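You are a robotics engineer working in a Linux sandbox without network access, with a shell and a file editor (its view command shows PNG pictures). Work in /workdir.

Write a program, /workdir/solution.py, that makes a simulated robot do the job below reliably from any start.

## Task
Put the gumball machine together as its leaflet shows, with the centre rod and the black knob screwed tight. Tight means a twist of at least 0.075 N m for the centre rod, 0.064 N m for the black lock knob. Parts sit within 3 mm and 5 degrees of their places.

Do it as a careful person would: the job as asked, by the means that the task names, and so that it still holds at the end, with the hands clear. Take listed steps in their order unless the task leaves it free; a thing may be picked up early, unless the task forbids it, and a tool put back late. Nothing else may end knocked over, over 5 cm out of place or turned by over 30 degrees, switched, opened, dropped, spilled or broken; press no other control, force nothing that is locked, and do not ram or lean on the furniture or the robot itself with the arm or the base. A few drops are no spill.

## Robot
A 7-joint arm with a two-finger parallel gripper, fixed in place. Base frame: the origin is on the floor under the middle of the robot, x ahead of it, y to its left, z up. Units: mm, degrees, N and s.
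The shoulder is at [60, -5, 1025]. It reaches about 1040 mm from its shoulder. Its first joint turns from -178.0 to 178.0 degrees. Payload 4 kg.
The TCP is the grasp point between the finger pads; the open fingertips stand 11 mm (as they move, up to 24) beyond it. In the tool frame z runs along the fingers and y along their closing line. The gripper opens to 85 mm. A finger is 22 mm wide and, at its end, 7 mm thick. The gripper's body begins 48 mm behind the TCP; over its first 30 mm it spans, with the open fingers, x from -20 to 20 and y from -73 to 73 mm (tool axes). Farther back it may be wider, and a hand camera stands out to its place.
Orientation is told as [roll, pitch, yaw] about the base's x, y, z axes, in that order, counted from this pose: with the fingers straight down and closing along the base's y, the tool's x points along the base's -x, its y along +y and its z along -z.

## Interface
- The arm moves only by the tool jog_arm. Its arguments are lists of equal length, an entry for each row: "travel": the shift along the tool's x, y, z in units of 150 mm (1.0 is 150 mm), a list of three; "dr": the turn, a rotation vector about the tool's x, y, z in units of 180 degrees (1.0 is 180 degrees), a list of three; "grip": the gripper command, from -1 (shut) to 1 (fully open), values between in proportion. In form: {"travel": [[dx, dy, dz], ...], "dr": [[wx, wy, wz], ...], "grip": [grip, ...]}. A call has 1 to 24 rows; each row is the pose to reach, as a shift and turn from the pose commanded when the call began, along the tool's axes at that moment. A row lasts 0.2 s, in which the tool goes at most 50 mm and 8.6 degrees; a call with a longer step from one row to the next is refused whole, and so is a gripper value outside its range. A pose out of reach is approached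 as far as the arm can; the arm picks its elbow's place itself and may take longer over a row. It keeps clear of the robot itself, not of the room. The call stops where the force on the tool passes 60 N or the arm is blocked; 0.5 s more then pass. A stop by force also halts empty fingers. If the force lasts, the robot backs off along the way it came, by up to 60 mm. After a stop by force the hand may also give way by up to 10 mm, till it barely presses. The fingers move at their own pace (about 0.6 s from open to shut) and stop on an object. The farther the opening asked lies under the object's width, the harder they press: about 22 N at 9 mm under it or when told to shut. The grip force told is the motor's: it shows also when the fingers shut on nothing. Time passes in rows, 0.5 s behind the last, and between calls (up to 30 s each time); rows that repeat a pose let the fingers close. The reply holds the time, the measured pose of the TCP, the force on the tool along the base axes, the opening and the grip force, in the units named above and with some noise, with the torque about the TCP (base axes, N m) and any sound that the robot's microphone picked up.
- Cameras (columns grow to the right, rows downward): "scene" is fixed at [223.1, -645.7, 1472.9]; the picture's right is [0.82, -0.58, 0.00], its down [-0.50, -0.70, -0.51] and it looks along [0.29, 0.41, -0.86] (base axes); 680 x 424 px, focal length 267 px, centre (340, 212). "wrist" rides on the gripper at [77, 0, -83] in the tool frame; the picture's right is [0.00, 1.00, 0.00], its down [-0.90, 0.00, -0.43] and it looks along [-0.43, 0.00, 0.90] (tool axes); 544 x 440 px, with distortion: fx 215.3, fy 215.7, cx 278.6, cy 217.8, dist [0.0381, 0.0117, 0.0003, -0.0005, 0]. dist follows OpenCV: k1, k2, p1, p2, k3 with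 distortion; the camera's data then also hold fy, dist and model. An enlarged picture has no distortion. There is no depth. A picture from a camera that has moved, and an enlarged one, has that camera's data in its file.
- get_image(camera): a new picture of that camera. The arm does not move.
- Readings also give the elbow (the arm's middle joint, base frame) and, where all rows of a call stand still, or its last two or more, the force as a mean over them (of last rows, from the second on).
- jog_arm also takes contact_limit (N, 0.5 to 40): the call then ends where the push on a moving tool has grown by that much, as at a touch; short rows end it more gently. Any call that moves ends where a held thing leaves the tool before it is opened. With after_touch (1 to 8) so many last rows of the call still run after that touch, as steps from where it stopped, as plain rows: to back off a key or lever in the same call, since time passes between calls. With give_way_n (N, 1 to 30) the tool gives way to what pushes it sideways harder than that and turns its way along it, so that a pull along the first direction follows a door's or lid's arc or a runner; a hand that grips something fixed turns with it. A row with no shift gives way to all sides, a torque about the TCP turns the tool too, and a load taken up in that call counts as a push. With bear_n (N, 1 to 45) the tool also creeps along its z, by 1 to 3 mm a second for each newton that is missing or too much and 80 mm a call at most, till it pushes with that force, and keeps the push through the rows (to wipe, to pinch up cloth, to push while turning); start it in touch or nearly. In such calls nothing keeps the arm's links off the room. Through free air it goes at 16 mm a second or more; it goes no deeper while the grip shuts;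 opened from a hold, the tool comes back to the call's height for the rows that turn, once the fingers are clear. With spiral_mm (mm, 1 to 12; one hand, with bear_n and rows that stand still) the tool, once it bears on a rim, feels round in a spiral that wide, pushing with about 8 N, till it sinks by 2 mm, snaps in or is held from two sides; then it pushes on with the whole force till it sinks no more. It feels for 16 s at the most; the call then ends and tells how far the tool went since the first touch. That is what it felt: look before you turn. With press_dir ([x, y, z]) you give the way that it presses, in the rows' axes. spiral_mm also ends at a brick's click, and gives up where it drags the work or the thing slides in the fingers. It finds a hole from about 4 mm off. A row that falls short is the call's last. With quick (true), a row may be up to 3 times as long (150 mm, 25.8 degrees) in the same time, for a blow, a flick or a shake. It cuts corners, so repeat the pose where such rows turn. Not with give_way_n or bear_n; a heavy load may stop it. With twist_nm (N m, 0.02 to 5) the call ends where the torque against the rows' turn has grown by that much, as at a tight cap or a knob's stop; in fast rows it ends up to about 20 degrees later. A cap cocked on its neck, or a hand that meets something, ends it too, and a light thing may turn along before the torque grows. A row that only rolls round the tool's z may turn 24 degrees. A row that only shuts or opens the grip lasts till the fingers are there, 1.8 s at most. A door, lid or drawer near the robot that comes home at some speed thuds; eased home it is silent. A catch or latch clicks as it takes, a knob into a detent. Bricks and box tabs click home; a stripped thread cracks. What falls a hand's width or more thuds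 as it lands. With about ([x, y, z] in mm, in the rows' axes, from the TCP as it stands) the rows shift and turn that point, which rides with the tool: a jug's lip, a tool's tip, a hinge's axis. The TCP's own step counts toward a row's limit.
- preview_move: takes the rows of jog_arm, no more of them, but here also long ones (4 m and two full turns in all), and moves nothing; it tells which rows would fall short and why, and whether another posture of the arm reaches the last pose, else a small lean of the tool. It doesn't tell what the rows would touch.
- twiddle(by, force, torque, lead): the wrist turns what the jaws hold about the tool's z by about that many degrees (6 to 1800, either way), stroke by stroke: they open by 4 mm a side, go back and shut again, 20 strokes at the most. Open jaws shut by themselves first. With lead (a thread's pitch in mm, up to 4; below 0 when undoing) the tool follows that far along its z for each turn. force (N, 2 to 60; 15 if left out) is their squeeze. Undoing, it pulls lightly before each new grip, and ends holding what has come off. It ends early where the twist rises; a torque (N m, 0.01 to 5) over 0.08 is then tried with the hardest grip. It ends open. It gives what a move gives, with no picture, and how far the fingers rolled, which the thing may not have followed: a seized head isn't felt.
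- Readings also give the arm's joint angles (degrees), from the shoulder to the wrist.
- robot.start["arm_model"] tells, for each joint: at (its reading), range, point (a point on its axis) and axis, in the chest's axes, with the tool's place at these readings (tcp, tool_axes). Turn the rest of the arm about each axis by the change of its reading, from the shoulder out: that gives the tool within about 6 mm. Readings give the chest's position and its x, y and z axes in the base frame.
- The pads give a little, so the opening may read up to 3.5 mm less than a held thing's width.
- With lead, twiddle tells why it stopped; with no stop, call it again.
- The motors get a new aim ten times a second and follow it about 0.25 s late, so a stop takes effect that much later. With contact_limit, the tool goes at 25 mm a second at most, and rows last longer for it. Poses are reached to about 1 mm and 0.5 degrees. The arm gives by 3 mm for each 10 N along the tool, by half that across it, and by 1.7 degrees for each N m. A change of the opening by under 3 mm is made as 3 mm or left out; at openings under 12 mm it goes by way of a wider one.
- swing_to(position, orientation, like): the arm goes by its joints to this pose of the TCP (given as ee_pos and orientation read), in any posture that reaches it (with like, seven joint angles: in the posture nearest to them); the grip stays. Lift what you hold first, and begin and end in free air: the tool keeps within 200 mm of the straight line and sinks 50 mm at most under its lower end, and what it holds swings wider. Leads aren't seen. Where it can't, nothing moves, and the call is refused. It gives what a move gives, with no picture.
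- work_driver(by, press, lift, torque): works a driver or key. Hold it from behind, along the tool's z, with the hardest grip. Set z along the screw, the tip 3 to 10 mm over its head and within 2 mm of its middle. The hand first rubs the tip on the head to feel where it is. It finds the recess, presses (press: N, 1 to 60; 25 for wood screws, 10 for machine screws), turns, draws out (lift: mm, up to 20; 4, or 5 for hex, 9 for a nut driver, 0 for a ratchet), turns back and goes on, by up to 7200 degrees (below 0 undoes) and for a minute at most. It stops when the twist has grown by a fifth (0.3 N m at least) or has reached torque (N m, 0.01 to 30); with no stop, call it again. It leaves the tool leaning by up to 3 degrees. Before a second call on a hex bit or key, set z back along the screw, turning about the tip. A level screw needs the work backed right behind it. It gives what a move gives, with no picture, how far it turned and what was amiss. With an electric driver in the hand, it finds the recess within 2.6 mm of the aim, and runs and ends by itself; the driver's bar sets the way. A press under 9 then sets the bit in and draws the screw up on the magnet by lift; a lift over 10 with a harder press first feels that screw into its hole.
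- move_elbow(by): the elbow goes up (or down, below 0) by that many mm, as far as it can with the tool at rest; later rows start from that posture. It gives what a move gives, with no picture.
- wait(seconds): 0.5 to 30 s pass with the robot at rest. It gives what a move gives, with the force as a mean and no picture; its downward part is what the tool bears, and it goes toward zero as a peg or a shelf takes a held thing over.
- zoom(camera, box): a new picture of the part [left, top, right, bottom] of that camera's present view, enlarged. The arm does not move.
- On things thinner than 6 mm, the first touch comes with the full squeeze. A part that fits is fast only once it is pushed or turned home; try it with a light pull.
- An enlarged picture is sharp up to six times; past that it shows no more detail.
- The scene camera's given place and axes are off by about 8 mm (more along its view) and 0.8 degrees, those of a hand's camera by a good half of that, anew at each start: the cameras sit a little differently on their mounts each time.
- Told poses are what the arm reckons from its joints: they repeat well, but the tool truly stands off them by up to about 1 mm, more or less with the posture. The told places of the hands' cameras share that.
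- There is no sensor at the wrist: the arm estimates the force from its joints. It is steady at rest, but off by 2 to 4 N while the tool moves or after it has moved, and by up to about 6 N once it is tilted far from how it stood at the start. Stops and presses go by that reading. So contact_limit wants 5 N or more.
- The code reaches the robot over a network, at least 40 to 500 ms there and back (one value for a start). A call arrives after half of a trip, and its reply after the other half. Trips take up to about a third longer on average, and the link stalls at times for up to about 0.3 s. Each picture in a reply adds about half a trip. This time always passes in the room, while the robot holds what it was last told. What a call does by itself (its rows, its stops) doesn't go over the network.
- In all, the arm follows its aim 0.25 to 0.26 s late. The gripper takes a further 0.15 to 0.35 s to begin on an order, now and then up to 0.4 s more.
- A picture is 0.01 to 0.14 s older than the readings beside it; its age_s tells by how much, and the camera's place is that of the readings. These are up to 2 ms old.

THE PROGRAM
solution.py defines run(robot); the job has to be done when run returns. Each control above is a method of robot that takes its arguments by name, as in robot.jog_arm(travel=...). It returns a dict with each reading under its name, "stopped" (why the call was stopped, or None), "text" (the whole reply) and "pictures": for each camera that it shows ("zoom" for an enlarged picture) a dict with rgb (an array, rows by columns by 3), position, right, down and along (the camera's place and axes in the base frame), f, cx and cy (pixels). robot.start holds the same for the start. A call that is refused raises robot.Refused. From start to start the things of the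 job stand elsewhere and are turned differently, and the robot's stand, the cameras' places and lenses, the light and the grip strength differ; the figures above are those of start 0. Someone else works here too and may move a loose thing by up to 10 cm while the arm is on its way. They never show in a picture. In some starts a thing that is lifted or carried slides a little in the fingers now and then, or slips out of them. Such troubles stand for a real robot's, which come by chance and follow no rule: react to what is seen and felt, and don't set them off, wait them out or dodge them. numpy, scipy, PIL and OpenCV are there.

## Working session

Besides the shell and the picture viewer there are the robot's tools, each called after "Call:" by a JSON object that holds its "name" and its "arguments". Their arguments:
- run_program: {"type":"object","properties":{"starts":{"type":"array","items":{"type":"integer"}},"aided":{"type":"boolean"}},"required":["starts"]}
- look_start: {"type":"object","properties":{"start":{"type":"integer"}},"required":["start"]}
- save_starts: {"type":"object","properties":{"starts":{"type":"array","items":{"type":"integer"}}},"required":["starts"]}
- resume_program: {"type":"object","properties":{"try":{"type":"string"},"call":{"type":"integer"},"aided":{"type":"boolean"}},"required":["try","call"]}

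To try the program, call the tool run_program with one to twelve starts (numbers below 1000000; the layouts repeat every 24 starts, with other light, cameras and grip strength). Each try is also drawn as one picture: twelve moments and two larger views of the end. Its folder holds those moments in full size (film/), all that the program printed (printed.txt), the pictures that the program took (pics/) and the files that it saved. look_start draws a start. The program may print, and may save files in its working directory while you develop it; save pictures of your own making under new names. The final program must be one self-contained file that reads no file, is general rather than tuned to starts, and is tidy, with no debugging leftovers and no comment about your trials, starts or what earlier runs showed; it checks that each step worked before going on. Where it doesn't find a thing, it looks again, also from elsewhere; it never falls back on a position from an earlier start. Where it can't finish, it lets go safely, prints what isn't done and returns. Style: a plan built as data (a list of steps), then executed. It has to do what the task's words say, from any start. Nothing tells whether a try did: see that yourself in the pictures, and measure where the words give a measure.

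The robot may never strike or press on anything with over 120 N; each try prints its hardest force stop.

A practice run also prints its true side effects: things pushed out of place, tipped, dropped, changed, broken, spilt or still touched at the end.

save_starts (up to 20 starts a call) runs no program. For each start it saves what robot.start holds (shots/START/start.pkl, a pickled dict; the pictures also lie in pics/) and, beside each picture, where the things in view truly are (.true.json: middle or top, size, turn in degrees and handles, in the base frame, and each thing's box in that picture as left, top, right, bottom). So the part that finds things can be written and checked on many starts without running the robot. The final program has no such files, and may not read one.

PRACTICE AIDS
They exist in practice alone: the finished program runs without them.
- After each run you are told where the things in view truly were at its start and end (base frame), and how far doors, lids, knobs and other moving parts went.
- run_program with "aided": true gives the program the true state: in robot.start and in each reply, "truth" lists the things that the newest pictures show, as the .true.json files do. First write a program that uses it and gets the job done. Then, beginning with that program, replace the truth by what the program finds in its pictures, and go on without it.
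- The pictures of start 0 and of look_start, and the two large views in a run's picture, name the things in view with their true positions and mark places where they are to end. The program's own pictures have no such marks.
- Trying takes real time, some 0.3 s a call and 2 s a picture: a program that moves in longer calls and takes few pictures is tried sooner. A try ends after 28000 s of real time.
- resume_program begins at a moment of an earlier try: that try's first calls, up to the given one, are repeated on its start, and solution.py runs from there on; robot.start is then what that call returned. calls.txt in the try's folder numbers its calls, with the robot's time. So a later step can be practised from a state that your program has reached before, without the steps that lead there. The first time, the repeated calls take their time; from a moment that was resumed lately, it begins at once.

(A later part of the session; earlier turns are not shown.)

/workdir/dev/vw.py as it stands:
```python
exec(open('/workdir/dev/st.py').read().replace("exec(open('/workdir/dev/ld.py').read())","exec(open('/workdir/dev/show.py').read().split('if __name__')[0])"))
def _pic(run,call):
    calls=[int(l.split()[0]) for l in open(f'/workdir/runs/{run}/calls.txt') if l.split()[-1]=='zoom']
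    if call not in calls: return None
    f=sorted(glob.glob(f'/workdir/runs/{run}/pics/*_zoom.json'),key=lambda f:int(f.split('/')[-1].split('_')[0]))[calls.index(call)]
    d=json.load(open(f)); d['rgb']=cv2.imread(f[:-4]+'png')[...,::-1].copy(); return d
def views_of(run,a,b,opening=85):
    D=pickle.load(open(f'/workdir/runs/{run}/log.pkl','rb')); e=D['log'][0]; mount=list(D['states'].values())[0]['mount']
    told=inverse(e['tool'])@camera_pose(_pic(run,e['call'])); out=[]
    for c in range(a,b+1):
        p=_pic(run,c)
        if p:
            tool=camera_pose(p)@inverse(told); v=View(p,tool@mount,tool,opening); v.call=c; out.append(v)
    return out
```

View /workdir/tmp/a.png

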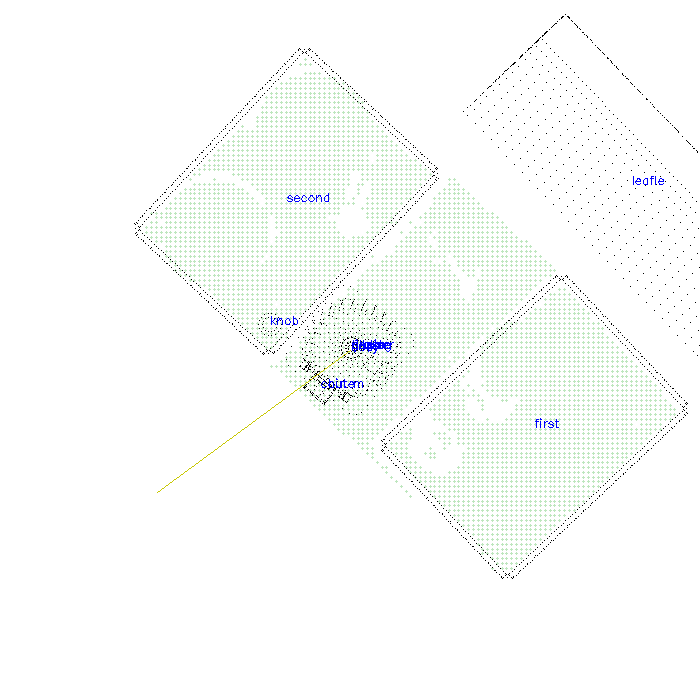

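```bash
cd /workdir; pkill -f sym.py; cat tmp/sym1.txt | tail -5; grep -c . tmp/sym1.txt; grep FAIL tmp/sym1.txt; wc -l src/*.py; cat mk.sh
```

```text
234 6 globe reach 671 ok ['shove 3'] 25s
236 1 body reach 673 ok ['shove 3'] 13s
237 0 body reach 711 ok ['shove 3', 'aside coin  5'] 18s
239 1 brush plate reach 646 ok [] 2s
240 5 chute reach 534 ok [] 0s
214
183 2 body reach 467 FAIL knob cannot be set aside [] 9s
   124 src/a_frames.py
   341 src/b_models.py
   360 src/c_vision.py
   181 src/d_arm.py
   186 src/e_room.py
   140 src/f_grasps.py
   253 src/g_plans.py
   269 src/h_looking.py
   200 src/i_handling.py
   214 src/j_assembly.py
  2268 total
#!/bin/sh
cd /workdir; cat src/*.py "$@" > solution.py; python3 -m py_compile solution.py; wc -l solution.py
```

```bash
cd /workdir; cat src/g_plans.py src/j_assembly.py
```

```text
# -------------------------------------------------------------------------------- planning

@dataclass
class Step:
    part: str
    seat: tuple             # its place in the body's frame
    entry: float            # the height over that place at which it meets the machine
    onto: str = "body"      # the thing that it is lined up with
    twist: float = 0.0      # N m at which it counts as tight, if it is screwed on


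PLAN = [
    Step("chute", (0, -48.6, 12), 82.5),
    Step("coin mechanism", (0, -48.6, 47), 47.5),
    Step("hopper", (0, 0, 95), 34),
    Step("dosing wheel", (0, 0, 99), 30),
    Step("brush plate", (0, 0, 109), 20),
    Step("centre rod", (0, 0, 119.3), 9.7, twist=0.075),
    Step("globe", (0, 0, 111.5), 135, onto="hopper"),
    Step("lid", (0, 0, 209.3), 37, onto="centre rod"),
    Step("knob", (0, 0, 236.6), 9.7, onto="centre rod", twist=0.064),
]
OVER_ENTRY = 10
CLEAR_OF_RIMS = 10


def step_for(part):
    return next(step for step in PLAN if step.part == part)


@lru_cache(maxsize=None)
def machine_shape(count):
    """The body with the parts of so many steps in their places; the glass is left out."""
    placed = [(SHAPES[step.part], step.seat) for step in PLAN[:count] if step.part != "globe"]
    placed.append((SHAPES["body"], (0, 0, 0)))
    top, others = (np.vstack([moved(shift(seat), getattr(shape, kind)) for shape, seat in placed])
                   for kind in ("top", "others"))
    solids = np.vstack([shape.solids + (*seat, 0, 0, 0, 0, 0) for shape, seat in placed])
    hidden = Shape(solids).hides(top[:, :3], Z * 450, -0.1)
    return Shape(solids, [top[~hidden]], [top[hidden], others], period=360, disc=count > len(FRONT_PARTS), faint=0.33)


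@dataclass
class Move:
    cost: float
    grasp: Grasp
    stops: list             # the poses that the part is taken to
    ghosts: list            # what must have room for it


def awkwardness(*poses):
    """How near poses come to the limits of the arm; infinite beyond them."""
    if not all(map(reachable, poses)):
        return np.inf
    return max((roll_of(pose) / 120) ** 2 + (max(length(wrist_of(pose)) - 690, 0) / 25) ** 2
               + (max(25 - posture_for(pose)[5], 0) / 10) ** 2 + (max(150 - lean_of(pose), 0) / 20) ** 2 for pose in poses)


def cheapest(moves, surcharge):
    """The move that costs least with its surcharge, which is worked out only as far as needed."""
    best = None
    for move in sorted(moves, key=lambda move: move.cost):
        if move.cost >= (best.cost if best else np.inf):
            break
        move.cost += surcharge(move)
        if move.cost < (best.cost if best else np.inf):
            best = move
    return best


class Planner:
    """Works out how things can be moved in a room."""

    def __init__(self, room):
        self.room = room
        self.failed = []        # poses of the hand at which taking or leaving something has gone wrong
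        self.wedged = []        # parts for which there is no way out of the way

    @contextmanager
    def trying(self, pose):
        self.failed.append(pose)
        yield
        self.failed.pop()

    def has_failed(self, pose):
        return any(distance < 12 and angle < 20 for distance, angle in map(partial(gap_between, pose), self.failed))

    def movable(self):
        return [name for name in PLAINEST_FIRST
                if name in self.room.things and name not in (*self.room.machine, *self.wedged, "centre rod")]

    def in_the_way(self, move, name):
        return [other for other in self.movable() if other != name
                and min(ghost.room_to(self.room.things[other], AMPLE) for ghost in move.ghosts) < TIGHT]

    def taking(self, name, pose, yielding=(), grasps=upright_grasps):
        """The moves that take hold of a thing at a pose, the cheapest first."""
        room, shape = self.room, SHAPES[name]
        moves = []
        for grasp in grasps(name, Thing(shape, pose)):
            rise = grasp.rise(shape)
            cost = grasp.drawback + awkwardness(*grasp.ends(pose, rise))
            if cost < np.inf and not self.has_failed(pose @ grasp.hand):
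                ghosts = grasp.ghosts(pose, rise)
                cost += room.crowding(ghosts, [name, *room.machine * int(room.on_machine(pose))], yielding)
                moves.append(Move(cost, grasp, [], ghosts))
        return sorted((move for move in moves if move.cost < np.inf), key=lambda move: move.cost)

    def leaving(self, name, takes, goals, rise, ignored, yielding=()):
        """The best move that goes on from one of some takes to one of some goals."""
        def surcharge(move):
            if self.has_failed(move.stops[0] @ move.grasp.hand):
                return np.inf
            ghosts = [*move.grasp.ghosts(move.stops[0], rise), Thing(SHAPES[name], move.stops[0])]
            move.ghosts = move.ghosts + ghosts
            return self.room.crowding(ghosts, [name, *ignored], yielding)

        return cheapest((Move(take.cost + awkwardness(*take.grasp.ends(goal, rise)), take.grasp, [goal], take.ghosts)
                         for take in takes for goal in goals
                         if not take.grasp.slanting or take.grasp.clears_ground(Thing(SHAPES[name], goal))), surcharge)

    def seating(self, step, takes, body=None, yielding=()):
        """The best move that goes on from one of some takes to the part's seat."""
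        body = self.room.things["body"].pose if body is None else body
        seats = [body @ standing(step.seat, spin) for spin in range(0, 360, SHAPES[step.part].period or 15)]
        return self.leaving(step.part, [take for take in takes if take.grasp.seats], seats,
                            step.entry + OVER_ENTRY, self.room.machine, yielding)

    def fetching(self, step, yielding):
        """The best move that takes a part from where it lies to its seat."""
        pose = self.room.things[step.part].pose
        grasps = slanting_grasps if step.part == "centre rod" and lean_of(pose) > 15 else upright_grasps
        return self.seating(step, self.taking(step.part, pose, yielding, grasps), yielding=yielding)

    def spots(self, name, keep_clear, size):
        """Poses on bare ground at which a part has room and is easy to take, the best first."""
        room, shape = self.room, SHAPES[name]
        others = [*room.others(name, *TRAYS), *keep_clear]
        bare = room.bare - size
        places, bare = room.ground[bare > 2], bare[bare > 2]
        gaps = KDTree(np.vstack([other.points for other in others])).query(places + Z * shape.centre[2])[0]
        costs = (length(places - place_of(room.things["body"].pose)) / 150 + ((reach_to(places) - 580) / 85) ** 2
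                 - np.minimum(bare, 15) / 5 - np.minimum(gaps - size, 50) / 8)
        places = places[np.argsort(costs)]
        while len(places):
            pose = standing(places[0], bearing(places[0] - SHOULDER) - 90) @ shift(-shape.centre * (1, 1, 0))
            if all(Thing(shape, pose).room_to(other, 6) > 5 for other in others):
                yield pose
            places = places[length(places - places[0]) > 15]

    def parking(self, name, takes, keep_clear=()):
        """A move that goes on from one of some takes to a free spot, from which the part can be seated."""
        shape, sag = SHAPES[name], turn(X * FRONT_SAG * (name in FRONT_PARTS), Y * -4)
        for limit, spot in product((3.5, np.inf), islice(self.spots(name, keep_clear, shape.high[0]), 40 * bool(takes))):
            for yaws in ([0], [-40, 40], [-80, 80]) if shape.period == 360 else [range(0, 360, 30)]:
                goals = [turn(Z * yaw, apply(spot, shape.centre)) @ spot for yaw in yaws]
                move = self.leaving(name, takes[:12], goals, HOVER + shape.high[2], ())
                if move and move.cost < takes[0].cost + limit and any(
                        take.grasp.seats and take.cost < limit for take in self.taking(name, move.stops[0] @ sag)):
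                    return move
        return None

    def laying(self, name, options, keep_clear):
        """A move that leaves a part on a free spot; each option is a take and an attitude to leave the part in.

        A part that is left lying is turned so that the next grasp can stand it up.
        """
        def effort(option):
            take, part = option
            return take.cost + lean_of(part.pose) / 4 + (take.grasp.tilt(part.pose) / 35) ** 2

        shape = SHAPES[name]
        options = [(take, part, None if lean_of(part.pose) < 60 else righting_grasps(name, part))
                   for take, part in sorted(options, key=effort)[:10]]
        spots = islice(self.spots(name, keep_clear, 0.9 * shape.radius), 15)
        for limit, spot, (take, part, onward) in product((5, np.inf), spots, options):
            centre = apply(spot, shape.centre * (1, 1, 0))
            rest = shift(centre - [*part.middle[:2], part.bottom]) @ part.pose
            goals = [turn(Z * yaw, centre) @ rest for yaw in range(0, 360, 20)]
            goals = [goal for goal in goals if onward is None
                     or sum(awkwardness(goal @ grasp.hand) < limit for grasp in onward) > len(onward) * 0.6]
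            move = self.leaving(name, [take], goals, take.grasp.rise(shape), ())
            if move and move.cost < take.cost + limit and (
                    onward is None or len(self.taking(name, move.stops[0], (), lambda *_: onward)) > len(onward) * 0.4):
                return move
        return None

    def righting(self, name, takes, keep_clear=()):
        """A move that stands a fallen part up or, where that is awkward and for the rod, lays it on its side."""
        upright = [(take, part) for take in takes if name != "centre rod" for part in standing_ends(name, take.grasp)]
        lying = [(take, Thing(SHAPES[name], leaning_in(take.grasp, 90))) for take in takes]
        choices = ([(take, part) for take, part in upright if take.cost < 9],
                   [(take, part) for take, part in lying if take.grasp.clears_ground(part)], upright)
        return next(filter(None, (self.laying(name, options, keep_clear) for options in choices)), None)

    def setting_aside(self, name, keep_clear, yielding=()):
        """The best move that takes a part from where it lies to a free spot."""
        pose = self.room.things[name].pose
        return (self.parking(name, self.taking(name, pose, yielding), keep_clear)
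                or self.righting(name, self.taking(name, pose, yielding, slanting_grasps), keep_clear))

    def workability(self, body):
        """What the first and the last step cost with the body at a pose."""
        cost = 0.0
        for step in (PLAN[-1], PLAN[0]):
            takes = [Move(grasp.drawback, grasp, [], []) for grasp in GRASPS[step.part][:3]]
            move = self.seating(step, takes, body, self.movable())
            if move is None:
                return np.inf
            cost += move.cost - 9 * len(self.in_the_way(move, step.part))
        return cost

    def shoving(self):
        """The best move that slides and turns the body to where it can be worked on."""
        room = self.room
        body = room.things["body"]
        takes = self.taking("body", body.pose, self.movable())

        def sweep(start, offset, spin):
            shares = np.linspace(0, 1, int(max(length(offset) / 15, abs(spin) / 9)) + 2)
            return [shift(offset * share) @ start @ turn(Z * spin * share) for share in shares]

        def surcharge(move):
            slid, goal = move.stops
            poses = sweep(body.pose, place_of(slid - body.pose), 0)
            cost = room.crowding([Thing(body.shape, pose) for pose in (goal, slid)], [*room.machine, *self.movable()])
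            cost += self.workability(goal) if cost < np.inf else 0
            if cost == np.inf:
                return cost
            spin = wrap(yaw_of(goal) - yaw_of(slid))
            turning = sweep(slid, 0 * Z, spin)
            if room.crowding([Thing(body.shape, pose) for pose in turning], [*room.machine, *self.movable()]) > 2:
                turning = [raised(pose, CLEAR_OF_RIMS) for pose in turning]
                cost += 3 + max(reach_to(place_of(slid)) - 590, 0) / 5
            move.stops = [slid, *turning, goal]
            strains = [take.cost + awkwardness(*(pose @ take.grasp.hand for pose in (*turning[::3], goal))) for take in takes]
            if min(strains) == np.inf:
                return np.inf
            move.grasp = takes[np.argmin(strains)].grasp
            move.ghosts = [Thing(body.shape, pose) for pose in poses[1:] + turning]
            move.ghosts += [Thing(hand_shape(30), pose @ move.grasp.hand) for pose in poses + turning]
            return cost + room.crowding(move.ghosts, room.machine, self.movable())

        moves = []
        for offset in np.mgrid[-130:131:10, -130:131:10, 0:1].reshape(3, -1).T if takes else ():
            slid = shift(offset) @ body.pose
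            square = wrap(bearing(place_of(slid) - SHOULDER) - 90 - yaw_of(slid))
            for spin in {0, *(15 * round(wrap(square + aside) / 15) for aside in range(-45, 46, 15))}:
                cost = length(offset) / 40 + abs(spin) / 120 + abs(wrap(spin - square)) / 60
                moves.append(Move(cost, None, [slid, slid @ turn(Z * spin)], []))
        return cheapest(moves, surcharge)


# -------------------------------------------------------------------------------- assembly

ATTEMPTS = 12
NUDGES = ((0, 0), (0, -1.2), (1.2, 0), (-1.2, 0), (0, 1.2))


class Assembler(Handler):
    """Carries out the steps of the plan."""

    def measure_body(self):
        self.find_body()
        self.calibrate()

    def find_parts(self):
        self.find_furnishings()
        self.survey([name for name in PLAINEST_FIRST if name not in self.room.things])
        for name in ("centre rod", "globe"):
            self.find(name)

    def take_stock(self, wanted=None):
        """Sets aside a load that is of no use, and looks for what has got lost."""
        if self.load and (self.load.name != wanted or self.load.doubts > 1):
            self.set_aside(self.load.name)
        for name in PLAINEST_FIRST:
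            if name not in self.room.things and not self.load:
                self.find(name)

    def station_body(self):
        """Sees to it that the body stands where all of its seats can be reached."""
        self.take_stock()
        planner, body = self.planner, self.room.things["body"]
        say("workability", planner.workability(body.pose))  # DEV
        for _ in range(10 * (planner.workability(body.pose) > 7)):
            move = planner.shoving()
            if move is None or planner.workability(body.pose) < planner.workability(move.stops[-1]) + 1:
                break
            say("shove", move.cost, place_of(move.stops[-1] - body.pose), yaw_of(move.stops[-1]), move.stops[1][2, 3] - self.room.table)  # DEV
            if not self.make_way(move, "body"):
                self.shove_body(move)
        if planner.workability(body.pose) == np.inf:
            raise Setback("there is no room to work on the body")

    def fetch(self, step):
        """Picks up a step's part in a way in which it can be seated."""
        for _ in range(6):
            move = self.planner.fetching(step, self.planner.movable())
            if move is None:
                self.set_aside(step.part)
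            elif not self.make_way(move, step.part):
                say("grasp", move.cost, "roll", roll_of(move.ghosts[0].pose), "tilt", 180 - lean_of(move.grasp.hand))  # DEV
                return self.pick(step.part, move.grasp)
        raise Setback(f"there is no way to take the {step.part}")

    def approach(self, step):
        """Brings the part over its seat; gives the seat's pose as it is seen from there."""
        load, things = self.load, self.room.things
        move = self.planner.seating(step, self.present_hold())
        if move is None:
            self.set_aside(step.part)
            raise Setback(f"the {step.part} cannot be seated as it is held")
        seat, mark = move.stops[0], things[step.onto]
        if step.part in FRONT_PARTS:
            mouth, reach = np.array(step.seat) + Z * step.entry, 45
        else:
            mouth, reach = Z * mark.shape.high[2], 60 if step.onto == "hopper" else 20
            seat[:2, 3] = apply(mark.pose, mouth)[:2]
        over = raised(seat @ inverse(load.pose), step.entry + OVER_ENTRY)
        back = toward(facing_of(over)) * -(load.shape.high[0] + 12) * (step.part != "globe")
        self.travel(*(shift(back * share + Z * up) @ over for share in (1, 0.5) for up in (0, 25)), over)
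        seat = shift(self.line_up(step.onto, mouth, reach)) @ seat
        self.travel(raised(seat @ inverse(load.pose), step.entry + OVER_ENTRY - 3))
        self.check_load()
        return seat

    def lower(self, step, seat):
        """Lowers the part into its seat, or until its thread holds it, feeling about if it catches."""
        arm, front = self.arm, step.part in FRONT_PARTS

        def over(height):
            funnel = Y * -1.3 * (front and height > step.entry - 4)
            offset = np.array([*nudge, 0]) * (height > step.entry - 4) + funnel + Z * height
            return seat @ shift(offset) @ inverse(self.load.pose)

        def height():
            return self.held().pose[2, 3] - seat[2, 3]

        for nudge in NUDGES:
            arm.trim(over(step.entry + 3))
            for level, stride in ((step.entry - 3, 1.2), (step.entry - 9, 1.5), (4, 4), (-2, 1.2)):
                if level < height() and arm.feel(over(level), stride):
                    break
            say("down to", height(), "force", arm.force)  # DEV
            if not front:
                self.check_load()
            rest = inverse(seat) @ self.held().pose
            aside, spin = length(rest[:2, 3]), abs(wrap(yaw_of(rest), self.load.shape.period or 1))
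            if (height() < step.entry - 0.8 and aside < 2) if step.twist else (height() < 2 and (front or spin < 2.5)):
                return
            lowest = arm.pose
            if arm.feel(raised(lowest, step.entry + 6 - height()), 2, limit=10) and arm.holds:
                say("SHOW held back", arm.force)  # DEV
                return arm.move(lowest, stride=2)
            self.check_load()
        raise Setback(f"the {step.part} catches")

    def square_up(self, step):
        """Takes a new hold, along its axis, of a part that stands on its thread."""
        if self.load:
            self.let_go()
            self.room.assume_seated(step)
            self.find(step.part)
            if not self.sits_right(step):
                raise Setback(f"the {step.part} does not stand on its thread")
        part = self.room.things[step.part]
        part.pose = standing(place_of(part.pose))
        takes = [take for take in self.planner.taking(step.part, part.pose) if take.grasp.seats and take.grasp.tilt(part.pose) < 1]
        if not takes:
            raise Setback(f"the {step.part} cannot be taken along its axis")
        self.hold(step.part, takes[0].grasp)

    def screw(self, step):
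        """Turns the part to twice the twist that is asked for, and checks that this took the whole thread."""
        load = self.load
        if not load or lean_of(load.pose) < 175 or length(place_of(load.pose @ load.grasp.hand)) > 5 or self.has_slid():
            self.square_up(step)
        seat = self.room.seat(step)
        height, gone, tight = min(self.held().pose[2, 3] - seat[2, 3], THREAD), 0.0, False
        for _ in range(6):
            if not tight and gone < THREAD + 3:
                angle, tight = self.arm.twiddle(by=1080, force=15, torque=2 * step.twist, lead=PITCH)
                gone += angle / 360 * PITCH
        left = height - gone  # DEV
        say("screwed", tight, left, self.arm.joints)  # DEV
        self.arm.unwind()
        if not tight or gone < height - 2.5:
            self.lift_off(step)
            raise Setback(f"the {step.part} did not come tight in its place")
        self.load.pose = inverse(self.arm.pose) @ seat
        self.let_go()

    def sits_right(self, step):
        """Whether the part rests in its place or, if it is to be screwed on, anywhere on its thread."""
        part = self.room.things[step.part]
        rest = inverse(self.room.seat(step)) @ part.pose
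        off = apply(rest, part.shape.centre) - part.shape.centre
        off[2] -= np.clip(off[2], 0, THREAD * bool(step.twist))
        if length(off) < 20: say("rests", off, lean_of(rest), wrap(yaw_of(rest), part.shape.period or 1))  # DEV
        return length(off) < 3.2 and max(lean_of(rest), abs(wrap(yaw_of(rest), part.shape.period or 1))) < 4.5

    def inspect(self, step):
        """Makes sure that the part rests in its place."""
        part = self.room.things[step.part]
        aside = np.clip(roll_of(self.arm.pose), -90, 90) * (step.part in FRONT_PARTS)
        for _ in range(2):
            if not self.sight(step.part, self.look_twice(part, part.shape.radius + 100, aside), 2):
                break
            if self.sits_right(step):
                return
            self.check_machine()
        raise Setback(f"the {step.part} does not sit right")

    def assemble(self, step):
        """Puts a part in its place; one that is screwed on is checked by feel, any other by sight."""
        say("==", step.part)  # DEV
        self.take_stock(step.part)
        if not self.load:
            if "hopper" not in self.room.machine:
                self.station_body()
            self.find(step.part)
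            if not self.sits_right(step):
                self.fetch(step)
        if self.load:
            self.lower(step, self.approach(step))
        if step.twist:
            self.screw(step)
        elif self.load:
            self.let_go()
            self.inspect(step)
        self.room.machine.append(step.part)
        self.planner.wedged.clear()

    def withdraw(self):
        """Puts down what is still held, and takes the hand well away."""
        if self.load and not self.persist(partial(self.set_aside, self.load.name)) and self.load:
            self.arm.feel(raised(self.arm.pose, self.room.table - self.held().bottom), 4)
            self.let_go()
        self.travel(home(bearing(place_of(self.arm.pose) - SHOULDER)))

    def persist(self, action):
        """Does something, and tries again after a setback; tells whether it was done."""
        used = 0
        while used < ATTEMPTS:
            try:
                if used:
                    self.recover(room=3 + 3 * used)
                action()
                return True
            except (Setback, self.arm.robot.Refused) as setback:
                say("SETBACK", setback)  # DEV
                print(f"Setback: {setback}.")
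                used += getattr(setback, "attempts", 1)
        return False


def run(robot):
    assembler = Assembler(robot)
    plan = [("measure the body", assembler.measure_body),
            ("find the parts", assembler.find_parts),
            ("make room around the body", assembler.station_body),
            *((f"fit the {step.part}", partial(assembler.assemble, step)) for step in PLAN)]
    while plan and assembler.persist(plan[0][1]):
        plan.pop(0)
    assembler.persist(assembler.withdraw)
    print("Not done: " + "; ".join(name for name, _ in plan) + "." if plan else "The machine is put together.")
```

```bash
cd /workdir; cat src/h_looking.py src/i_handling.py
```

```text
# --------------------------------------------------------------------------------- looking

@dataclass
class Load(Thing):
    """A part in the fingers; its pose is in the hand's frame."""
    name: str
    grasp: Grasp
    doubts: int = 0         # how often in a row the camera has not made it out


class Looker:
    """Takes the hand about the room and keeps track of where things are."""

    def __init__(self, robot):
        self.arm = Arm(robot)
        self.room = Room()
        self.load = None

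    def movers(self):
        hand = Thing(hand_shape(round(self.arm.opening)), np.eye(4))
        return [hand, self.load] if self.load else [hand]

    def travel(self, *goals, room=0):
        """Goes to the first of some poses that has room and can be reached without touching anything."""
        if length(place_of(goals[0] - self.arm.pose)) > 50:
            self.straighten()
        self.go_to(goals, room)

    def go_to(self, goals, room=0):
        for goal in goals:
            if reachable(goal) and self.room.clearance(self.movers(), goal, 16) > room:
                route = self.room.route(self.arm.pose, goal, self.movers())
                if route:
                    return self.arm.move(*route, stride=25 if self.load else 40)
        raise Setback("no free way was found")

    def straighten(self, anyway=False):
        """Brings the arm back to its elbow-up posture; a wrist that has folded over is swung back, high up."""
        arm = self.arm
        if anyway or arm.folded_over():
            say("STRAIGHTEN", arm.joints)  # DEV
            self.go_to([drawn_in(raised(arm.pose, self.room.table + height - arm.pose[2, 3])) for height in (400, 340)])
            arm.swing(home(bearing(place_of(arm.pose) - SHOULDER)))
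        arm.raise_elbow()

    def get_clear(self, room=6):
        """Brings the hand up until it has room, and its joints off their ends; tells whether nothing held it back."""
        arm = self.arm
        for _ in range(12):
            if all(self.room.clearance(self.movers(), pose, room) >= room for pose in (arm.pose, *arm.unwinding())):
                break
            if arm.feel(drawn_in(raised(arm.pose, 15)), 5, limit=12):
                return False
        arm.unwind()
        if abs(arm.joints[4]) > 165:
            self.straighten(anyway=True)
        return True

    def held(self):
        return self.load and Thing(self.load.shape, self.arm.pose @ self.load.pose)

    def view(self, point, width):
        view = self.arm.view(point, width)
        view.load = self.held()
        return view

    def look(self, point, width, distance, aside=0, tilt=8, slant=0):
        """Takes the camera over a point, or as near as there is room for, and pictures its surroundings."""
        facing = bearing(point - SHOULDER) + aside
        self.travel(*(self.arm.vantage(point, distance + farther, facing + spin, tilt, slant)
                      for farther in (0, 15, 30, 60, 100, 150, 200) for spin in (0, 40, -40)), room=10)
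        return self.view(point, width)

    def look_twice(self, thing, width, aside=0):
        """Pictures a thing from the left and from the right, the nearer side first."""
        side = np.sign(np.cross(thing.middle - SHOULDER, place_of(self.arm.pose) - thing.middle)[2]) or 1
        return [self.look(thing.middle, width, 200, aside, 15, slant) for slant in (22 * side, -22 * side)]

    def body_guesses(self):
        """Where the body was last seen, where the scene camera seems to show it, and other places in its view."""
        if "body" in self.room.things:
            yield place_of(self.room.things["body"].pose)
        rest = shift(Z * self.room.table)
        for _ in range(2):
            picture = self.arm.robot.get_image(camera="scene")["pictures"]["scene"]
            scene = View(picture, camera_pose(picture))
            yield from (place_of(pose) for _, pose in scan(SHAPES["body"], rest, scene, count=2))
        for place in scene.onto_level(scene.size * [(0.5, 0.5), (0.35, 0.5), (0.65, 0.5), (0.5, 0.3)], rest[2, 3]):
            if 350 < reach_to(place) < 900:
                yield place

    def find_body(self):
        shape = SHAPES["body"]
        for place in self.body_guesses():
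            if "body" not in self.room.things:
                self.arm.swing(home(bearing(place - SHOULDER)))
            view = self.look(place + Z * 94, 330, 300)
            found = max((fit(shape, pose, [view], (10, 10, 30, 0, 0, 6)) for _, pose in scan(shape, shift(place), view)),
                        key=lambda found: found.support)
            log("body", "body", found, found.pose, view)  # DEV
            if found.support > shape.faint:
                self.room.things["body"] = Thing(shape, found.pose)
                return
        raise Setback("the body was not found")

    def calibrate(self):
        """Measures the body, the table's height and the camera's place on the hand together."""
        body, arm = self.room.things["body"], self.arm
        views = [self.look(apply(body.pose, Z * 100), 150, distance, aside, tilt) for distance, aside, tilt in
                 ((200, 0, 0), (200, -95, 0), (210, -55, 35), (230, 0, 30), (210, 55, 35), (200, 95, 0))]
        poses = [fit(body.shape, body.pose, [view], (12, 12, 12, 0, 0, 4), give=(12, 12, 12, 1, 1, 4)).pose
                 for view in views]
        front = max((0, 90, 180, 270), key=lambda yaw: sum(judge(body.shape, pose @ turn(Z * yaw), [view]).support
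                                                           for pose, view in zip(poses, views)))
        poses = [pose @ turn(Z * front) for pose in poses]
        poses[0] = standing(place_of(poses[0]), yaw_of(poses[0]))
        mount = arm.mount
        for _ in range(2):
            mount, pose, error = calibrate(body.shape, poses, views, mount)
            fits = [fit(body.shape, pose, [view], (1.5, 1.5, 1.5, 0, 0, 1)) for view in views]
            poses = [found.pose for found in fits]
        say("calibrated", error, np.array([found.support * 100 for found in fits]))  # DEV
        if error > 1.2 or min(found.support for found in fits) < 0.3:
            raise Setback("the pictures of the body do not agree")
        arm.mount, body.pose, self.room.table = mount, pose, pose[2, 3]

    def find_furnishings(self):
        centre = place_of(self.room.things["body"].pose)
        outward = toward(bearing(centre - SHOULDER))
        for aside in (0, 40, -40):
            missing = [name for name in FURNISHINGS if name not in self.room.things]
            views = [self.look(centre + outward * out, 2000, 420, aside, tilt)
                     for out, tilt in ((60, 28), (-60, 12)) if missing]
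            for name in missing:
                self.room.locate(name, views)

    def overviews(self):
        """Sets of views that cover the trays and what lies between them, and then more of the table."""
        trays = self.room.trays()
        if len(trays) == 2:
            along = trays[0].pose[:3, 1]
            spots = [tray.middle + along * step for tray in trays for step in (-75, 75)]
            spots += [np.mean(spots, 0) + along * step for step in (-130, 130)]
            yield [self.look(spot, 320, 330) for spot in sorted(spots, key=lambda spot: bearing(spot - SHOULDER))]
        outward = bearing(self.room.things["body"].middle - SHOULDER)
        floor = np.array([*SHOULDER[:2], self.room.table])
        for angle in (0, -20, 20, -40, 40):
            yield [self.look(floor + toward(outward + angle) * out, 320, 330, 25, 15) for out in (420, 590, 760)]

    def survey(self, names):
        """Searches the table for parts until all are found."""
        room = self.room
        for round_, views in enumerate(self.overviews()):
            names = [name for name in names if not room.locate(name, views)]
            if round_ == 0:
                room.map_ground(views)
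                for name in set(TRAYS) & set(room.things):
                    room.things[name].pose = room.refit(name, room.things[name].pose, views, 2).pose
            if not names:
                return
        raise Missing(f"not found: {', '.join(names)}")

    def sight(self, name, views, spread):
        """Measures a part anew; tells whether it is still there, which a single view need not show as clearly."""
        thing = self.room.things[name]
        found = self.room.refit(name, thing.pose, views, spread)
        log("sight", name, found, thing.pose, *views, blinds=self.room.blinds(name))  # DEV
        if found.support < thing.shape.faint * (1 if len(views) > 1 else 0.8):
            self.room.lose(name)
            return False
        thing.pose = found.pose
        return True

    def likely_places(self, name):
        """Where to look for a lost part: on the machine, around its last place, and wherever it seems to stand."""
        def standing_in(views):
            return [room.things.pop(name).middle * (1, 1, 0) + Z * room.table] if room.locate(name, views) else []

        def around(distance, step):
            places = [near + toward(angle) * distance for angle in range(0, 360, step)]
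            return [place for place in places if 330 < reach_to(place) < 900]

        room = self.room
        near = room.lost[name] * (1, 1, 0) + Z * room.table
        seat = place_of(room.seat(step_for(name)))
        if length((seat - near)[:2]) < 70:
            yield seat
        yield from standing_in([self.look(near, 380, 340, 0, 12, slant) for slant in (15, -15)])
        yield near
        yield from around(130, 60)
        for views in self.overviews():
            yield from standing_in(views)
        yield from around(250, 30)

    def search_at(self, name, place):
        """Looks closely for a part at a place, and again where it seems to be; gives its fit, if there is one."""
        shape, level, earlier = SHAPES[name], place[2], []
        for _ in range(3):
            views = [self.look(place, 165 + shape.radius, 195 + shape.radius, 0, 12, slant) for slant in (0, 25, -25)]
            found = self.room.fit_fallen(name, views, level, [each.pose for each in earlier])
            log("fallen", name, found or Fit(shift(place), 0, 0, 0), shift(place - shape.centre), *views, blinds=self.room.blinds(name))  # DEV
            if not found or found.support < shape.faint:
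                return []
            middle = apply(found.pose, shape.centre)
            step = length((middle - place)[:2])
            if earlier and step < 8:
                found.support = (found.support + earlier[0].support) / 2
            if step < 45:
                break
            place, earlier = middle, [found]
        if lean_of(found.pose) < 3.5:
            found.pose = standing(middle, yaw_of(found.pose)) @ shift(-shape.centre)
        return [found] if found.seen > 0.5 else []

    def find(self, name):
        """Makes sure where a part is, and how it lies; a doubtful find counts only when all places are searched."""
        part, fits = self.room.things.get(name), []
        if part and self.sight(name, self.look_twice(part, part.shape.radius + 120), 6):
            return
        for place in self.likely_places(name):
            try:
                fits += self.search_at(name, place)
            except Setback:
                self.get_clear()
            if fits and fits[-1].support > SHAPES[name].sure:
                break
        if not fits:
            raise Missing(f"the {name} was not found")
        self.room.things[name] = Thing(SHAPES[name], max(fits, key=lambda found: found.support).pose)
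        say("SHOW found", name, self.room.things[name].middle, "lean", lean_of(self.room.things[name].pose))  # DEV

    def measure_machine(self):
        """Measures the machine from three sides; tells whether it is near its known place."""
        room = self.room
        shape, known = machine_shape(len(room.machine) - 1), room.things["body"].pose
        blinds = room.blinds(*room.machine)
        views = [self.look(apply(known, shape.centre), 2 * shape.radius, shape.high[2] / 2 + 190, aside, tilt)
                 for aside, tilt in ((-60, 28), (0, 15), (60, 28))]
        pose = best_turned(shape, known, views, 4, blinds)
        fits = [fit(shape, pose @ turn(Z * yaw), views, (5, 5, 0, 0, 0, 4), blinds) for yaw in range(0, 360, 90)]
        found = max(fits, key=lambda found: found.support)
        say("fronts", np.array([each.support * 100 for each in fits]))  # DEV
        log("machine", len(room.machine) - 1, found, known, *views, blinds=blinds)  # DEV
        if found.support > shape.faint:
            room.move_machine(found.pose)
        return found.support > shape.faint

    def find_machine(self):
        """Searches around its known place for the machine."""
        room = self.room
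        shape = machine_shape(len(room.machine) - 1)
        for distance, aside in ((240, 0), (320, 40), (320, -40)):
            known = room.things["body"].pose
            view = self.look(apply(known, Z * shape.high[2]), distance + 100, distance, aside)
            found = max((fit(shape, pose, [view], (6, 6, 0, 0, 0, 6))
                         for _, pose in scan(shape, known, view, room.others(*room.machine, *TRAYS))),
                        key=lambda found: found.support)
            log("seek", len(room.machine) - 1, found, known, view)  # DEV
            if found.support > 0.8 * shape.faint:
                room.move_machine(found.pose)
                if self.measure_machine():
                    return
        raise Setback("the machine was not found")

    def check_machine(self):
        if not self.measure_machine():
            self.find_machine()


# -------------------------------------------------------------------------------- handling

class Handler(Looker):
    """Takes hold of things and puts them down."""

    def __init__(self, robot):
        super().__init__(robot)
        self.planner = Planner(self.room)
        self.misses = 0         # how often in a row the machine did not show clearly from over it

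    def close_view(self, thing):
        return self.view(thing.middle, 1.25 * thing.shape.radius + 93)

    def take(self, name, grasp):
        """Closes the fingers on a thing, after a last look at it."""
        arm, thing = self.arm, self.room.things[name]
        rise = grasp.rise(thing.shape)
        arm.open_to(grasp.opening)
        self.travel(grasp.over(thing.pose, rise))
        if name == "body":
            self.line_up("body", Z * 129, 20)
        elif not self.sight(name, [self.close_view(thing)], 3):
            raise Setback(f"the {name} is not where it was")
        goal = thing.pose @ grasp.hand
        arm.trim(grasp.over(thing.pose, rise - HOVER + 6))
        blocked = arm.feel(goal, 3) and place_of(arm.pose - goal) @ thing.pose[:3, :3] @ grasp.way > 1.5
        if not blocked:
            arm.open_to(0)
        say("closed", arm.opening - grasp.width, "off", place_of(arm.pose) - place_of(goal), blocked)  # DEV
        if blocked or abs(arm.opening - grasp.width) > 3:
            arm.open_to(grasp.opening)
            arm.feel(grasp.over(thing.pose, rise), 5, limit=15)
            raise Setback(f"the fingers did not get hold of the {name}")

    def hold(self, name, grasp):
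        with self.planner.trying(self.room.things[name].pose @ grasp.hand):
            self.take(name, grasp)
        part = self.room.things.pop(name)
        self.load = Load(part.shape, inverse(self.arm.pose) @ part.pose, name, grasp)

    def pick(self, name, grasp):
        """Takes a part and lifts it clear, the higher if it slides on the way."""
        self.hold(name, grasp)
        if self.room.on_machine(self.held().pose):
            self.lift_off(step_for(name))
        else:
            self.arm.move(raised(self.arm.pose, 30), stride=6)
        level = self.held().bottom
        self.check_load()
        if self.held().bottom < level - 4:
            self.arm.move(raised(self.arm.pose, level - self.held().bottom), stride=6)

    def lift_off(self, step):
        """Takes the held part back off the machine, without lifting the machine."""
        arm, start = self.arm, self.arm.pose
        for _ in range(4 * bool(step.twist)):
            arm.twiddle(by=-1080, force=40, lead=-PITCH)
            if arm.holds:
                break
            arm.unwind()
        arm.open_to(0)
        top = self.room.seat(step)[2, 3] + step.entry + OVER_ENTRY
        if arm.feel(raised(arm.pose, max(top - self.held().pose[2, 3], 10)), 3, limit=10) and arm.holds:
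            arm.move(shift(place_of(start - arm.pose)) @ arm.pose, stride=3)
            self.let_go()
            self.room.assume_seated(step)
            raise Setback(f"the {step.part} is stuck")
        if step.twist:
            arm.unwind()

    def has_slid(self):
        """Whether the fingers have come onto a narrower or wider place of their load."""
        return abs(self.arm.opening - self.load.grasp.width) > 3

    def check_load(self):
        """Measures how the part sits in the fingers."""
        arm, load, part = self.arm, self.load, self.held()
        view = self.close_view(part)
        found = fit_held(load.shape, part.pose, view, self.room.blinds(), self.has_slid())
        log("held", load.name, found, part.pose, view, blinds=self.room.blinds())  # DEV
        if not arm.holds or found.support < 0.85 * load.shape.faint:
            load.doubts += 1
            raise Setback(f"the {load.name} is not in the fingers as it was")
        load.pose, load.doubts = inverse(arm.pose) @ found.pose, 0

    def let_go(self):
        arm, load, part = self.arm, self.load, self.held()
        self.room.things[load.name] = part
        self.load = None
        arm.open_to(load.grasp.opening)
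        way = part.pose[:3, :3] @ load.grasp.way
        clear = shift(way * (load.grasp.rise(load.shape) - HOVER + 4)) @ arm.pose
        arm.move(clear, drawn_in(raised(clear, HOVER)), stride=10)

    def put_down(self, spot):
        load = self.load

        def over(height):
            return raised(spot @ inverse(load.pose), height)

        with self.planner.trying(over(0)):
            self.travel(over(40 if load.doubts else 25))
        if not load.doubts:
            self.check_load()
            self.arm.trim(over(20))
        self.arm.feel(over(-1.5), 2)
        self.let_go()
        if load.doubts or 10 < lean_of(spot) < 60:
            self.room.lose(load.name)

    def present_hold(self):
        return [Move(0.0, replace(self.load.grasp, hand=inverse(self.load.pose)), [], [])]

    def set_aside(self, name, keep_clear=()):
        """Puts a part, from the table or from the fingers, where it is out of the way and easy to take."""
        planner = self.planner
        if self.load:
            move = (planner.righting if self.load.grasp.slanting else planner.parking)(name, self.present_hold(), keep_clear)
        else:
            self.find(name)
            move = planner.setting_aside(name, keep_clear)
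            if move is None and not keep_clear:
                move = planner.setting_aside(name, (), planner.movable())
                if move and self.make_way(move, name):
                    return
        if move is None:
            planner.failed, planner.wedged = [], [*planner.wedged, name] if keep_clear else []
            raise Setback(f"the {name} cannot be set aside")
        say("aside", name, place_of(move.stops[0]), move.grasp.seats, "lean", lean_of(move.stops[0]), "w", move.grasp.width, "tilts", move.grasp.tilt(self.held().pose if self.load else self.room.things[name].pose), move.grasp.tilt(move.stops[0]), "cost", move.cost)  # DEV
        if not self.load:
            self.pick(name, move.grasp)
        self.put_down(move.stops[0])
        self.find(name)

    def make_way(self, move, name):
        """Sets aside a part that is in the way of a move; tells whether there was one."""
        blockers = self.planner.in_the_way(move, name)
        if blockers:
            self.set_aside(blockers[0], move.ghosts)
        return bool(blockers)

    def shove_body(self, move):
        """Slides the body by its post, with a part of its weight taken up, and turns it just off the table."""
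        arm, room = self.arm, self.room
        with self.planner.trying(room.things["body"].pose @ move.grasp.hand):
            self.take("body", move.grasp)
        in_hand = inverse(arm.pose) @ room.things["body"].pose
        try:
            slid, *turning, goal = (stop @ inverse(in_hand) for stop in move.stops)
            arm.move(raised(arm.pose, 3), raised(slid, 3), stride=5)
            say("slid", place_of(arm.pose) - place_of(slid), arm.force)  # DEV
            arm.move(*(raised(pose, 8) for pose in (slid, *turning)), stride=3)
            say("shoved", place_of(arm.pose @ in_hand) - place_of(move.stops[-1]), arm.force)  # DEV
        finally:
            rest = arm.pose @ in_hand
            rest = standing([*rest[:2, 3], room.table], yaw_of(rest))
            arm.move(rest @ inverse(in_hand), stride=2)
            arm.open_to(move.grasp.opening)
            room.move_machine(rest)
            arm.move(raised(arm.pose, move.grasp.rise(SHAPES["body"])), stride=10)
        self.check_machine()

    def line_up(self, name, point, reach):
        """Measures, from the edges around a point of it, how far a thing of the machine is off its known place."""
        mark, blinds = self.room.things[name], self.room.blinds(name)
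        view = self.view(apply(mark.pose, point), 90 + reach)
        found = fit(mark.shape.around(point, reach), mark.pose, [view], (3, 3, 0, 0, 0, 0), blinds)
        log("mark", name, found, mark.pose, view, blinds=blinds)  # DEV
        if found.seen < 0.3:
            known = place_of(mark.pose).copy()
            self.check_machine()
            return place_of(mark.pose) - known
        if found.support < 0.28 - 0.06 * self.misses:
            self.misses += 1
            self.find_machine()
            raise Setback("the machine was not seen where it was")
        self.misses = 0
        return place_of(found.pose) - place_of(mark.pose)

    def write_off(self):
        """Notes that the load has left the fingers; over the machine it may well stand in its place."""
        room, name, part = self.room, self.load.name, self.held()
        room.things[name], self.load = part, None
        if room.on_machine(part.pose):
            room.assume_seated(step_for(name))
        else:
            room.lose(name)

    def recover(self, room):
        """Finds out whether the fingers still hold their load, and gets the hand clear, without a load that is stuck."""
        if self.load:
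            self.arm.open_to(0)
            if not self.arm.holds:
                self.write_off()
        start = self.arm.pose
        if not self.get_clear(room) and self.load and self.room.on_machine(self.held().pose):
            self.arm.move(start, stride=3)
            self.let_go()
```

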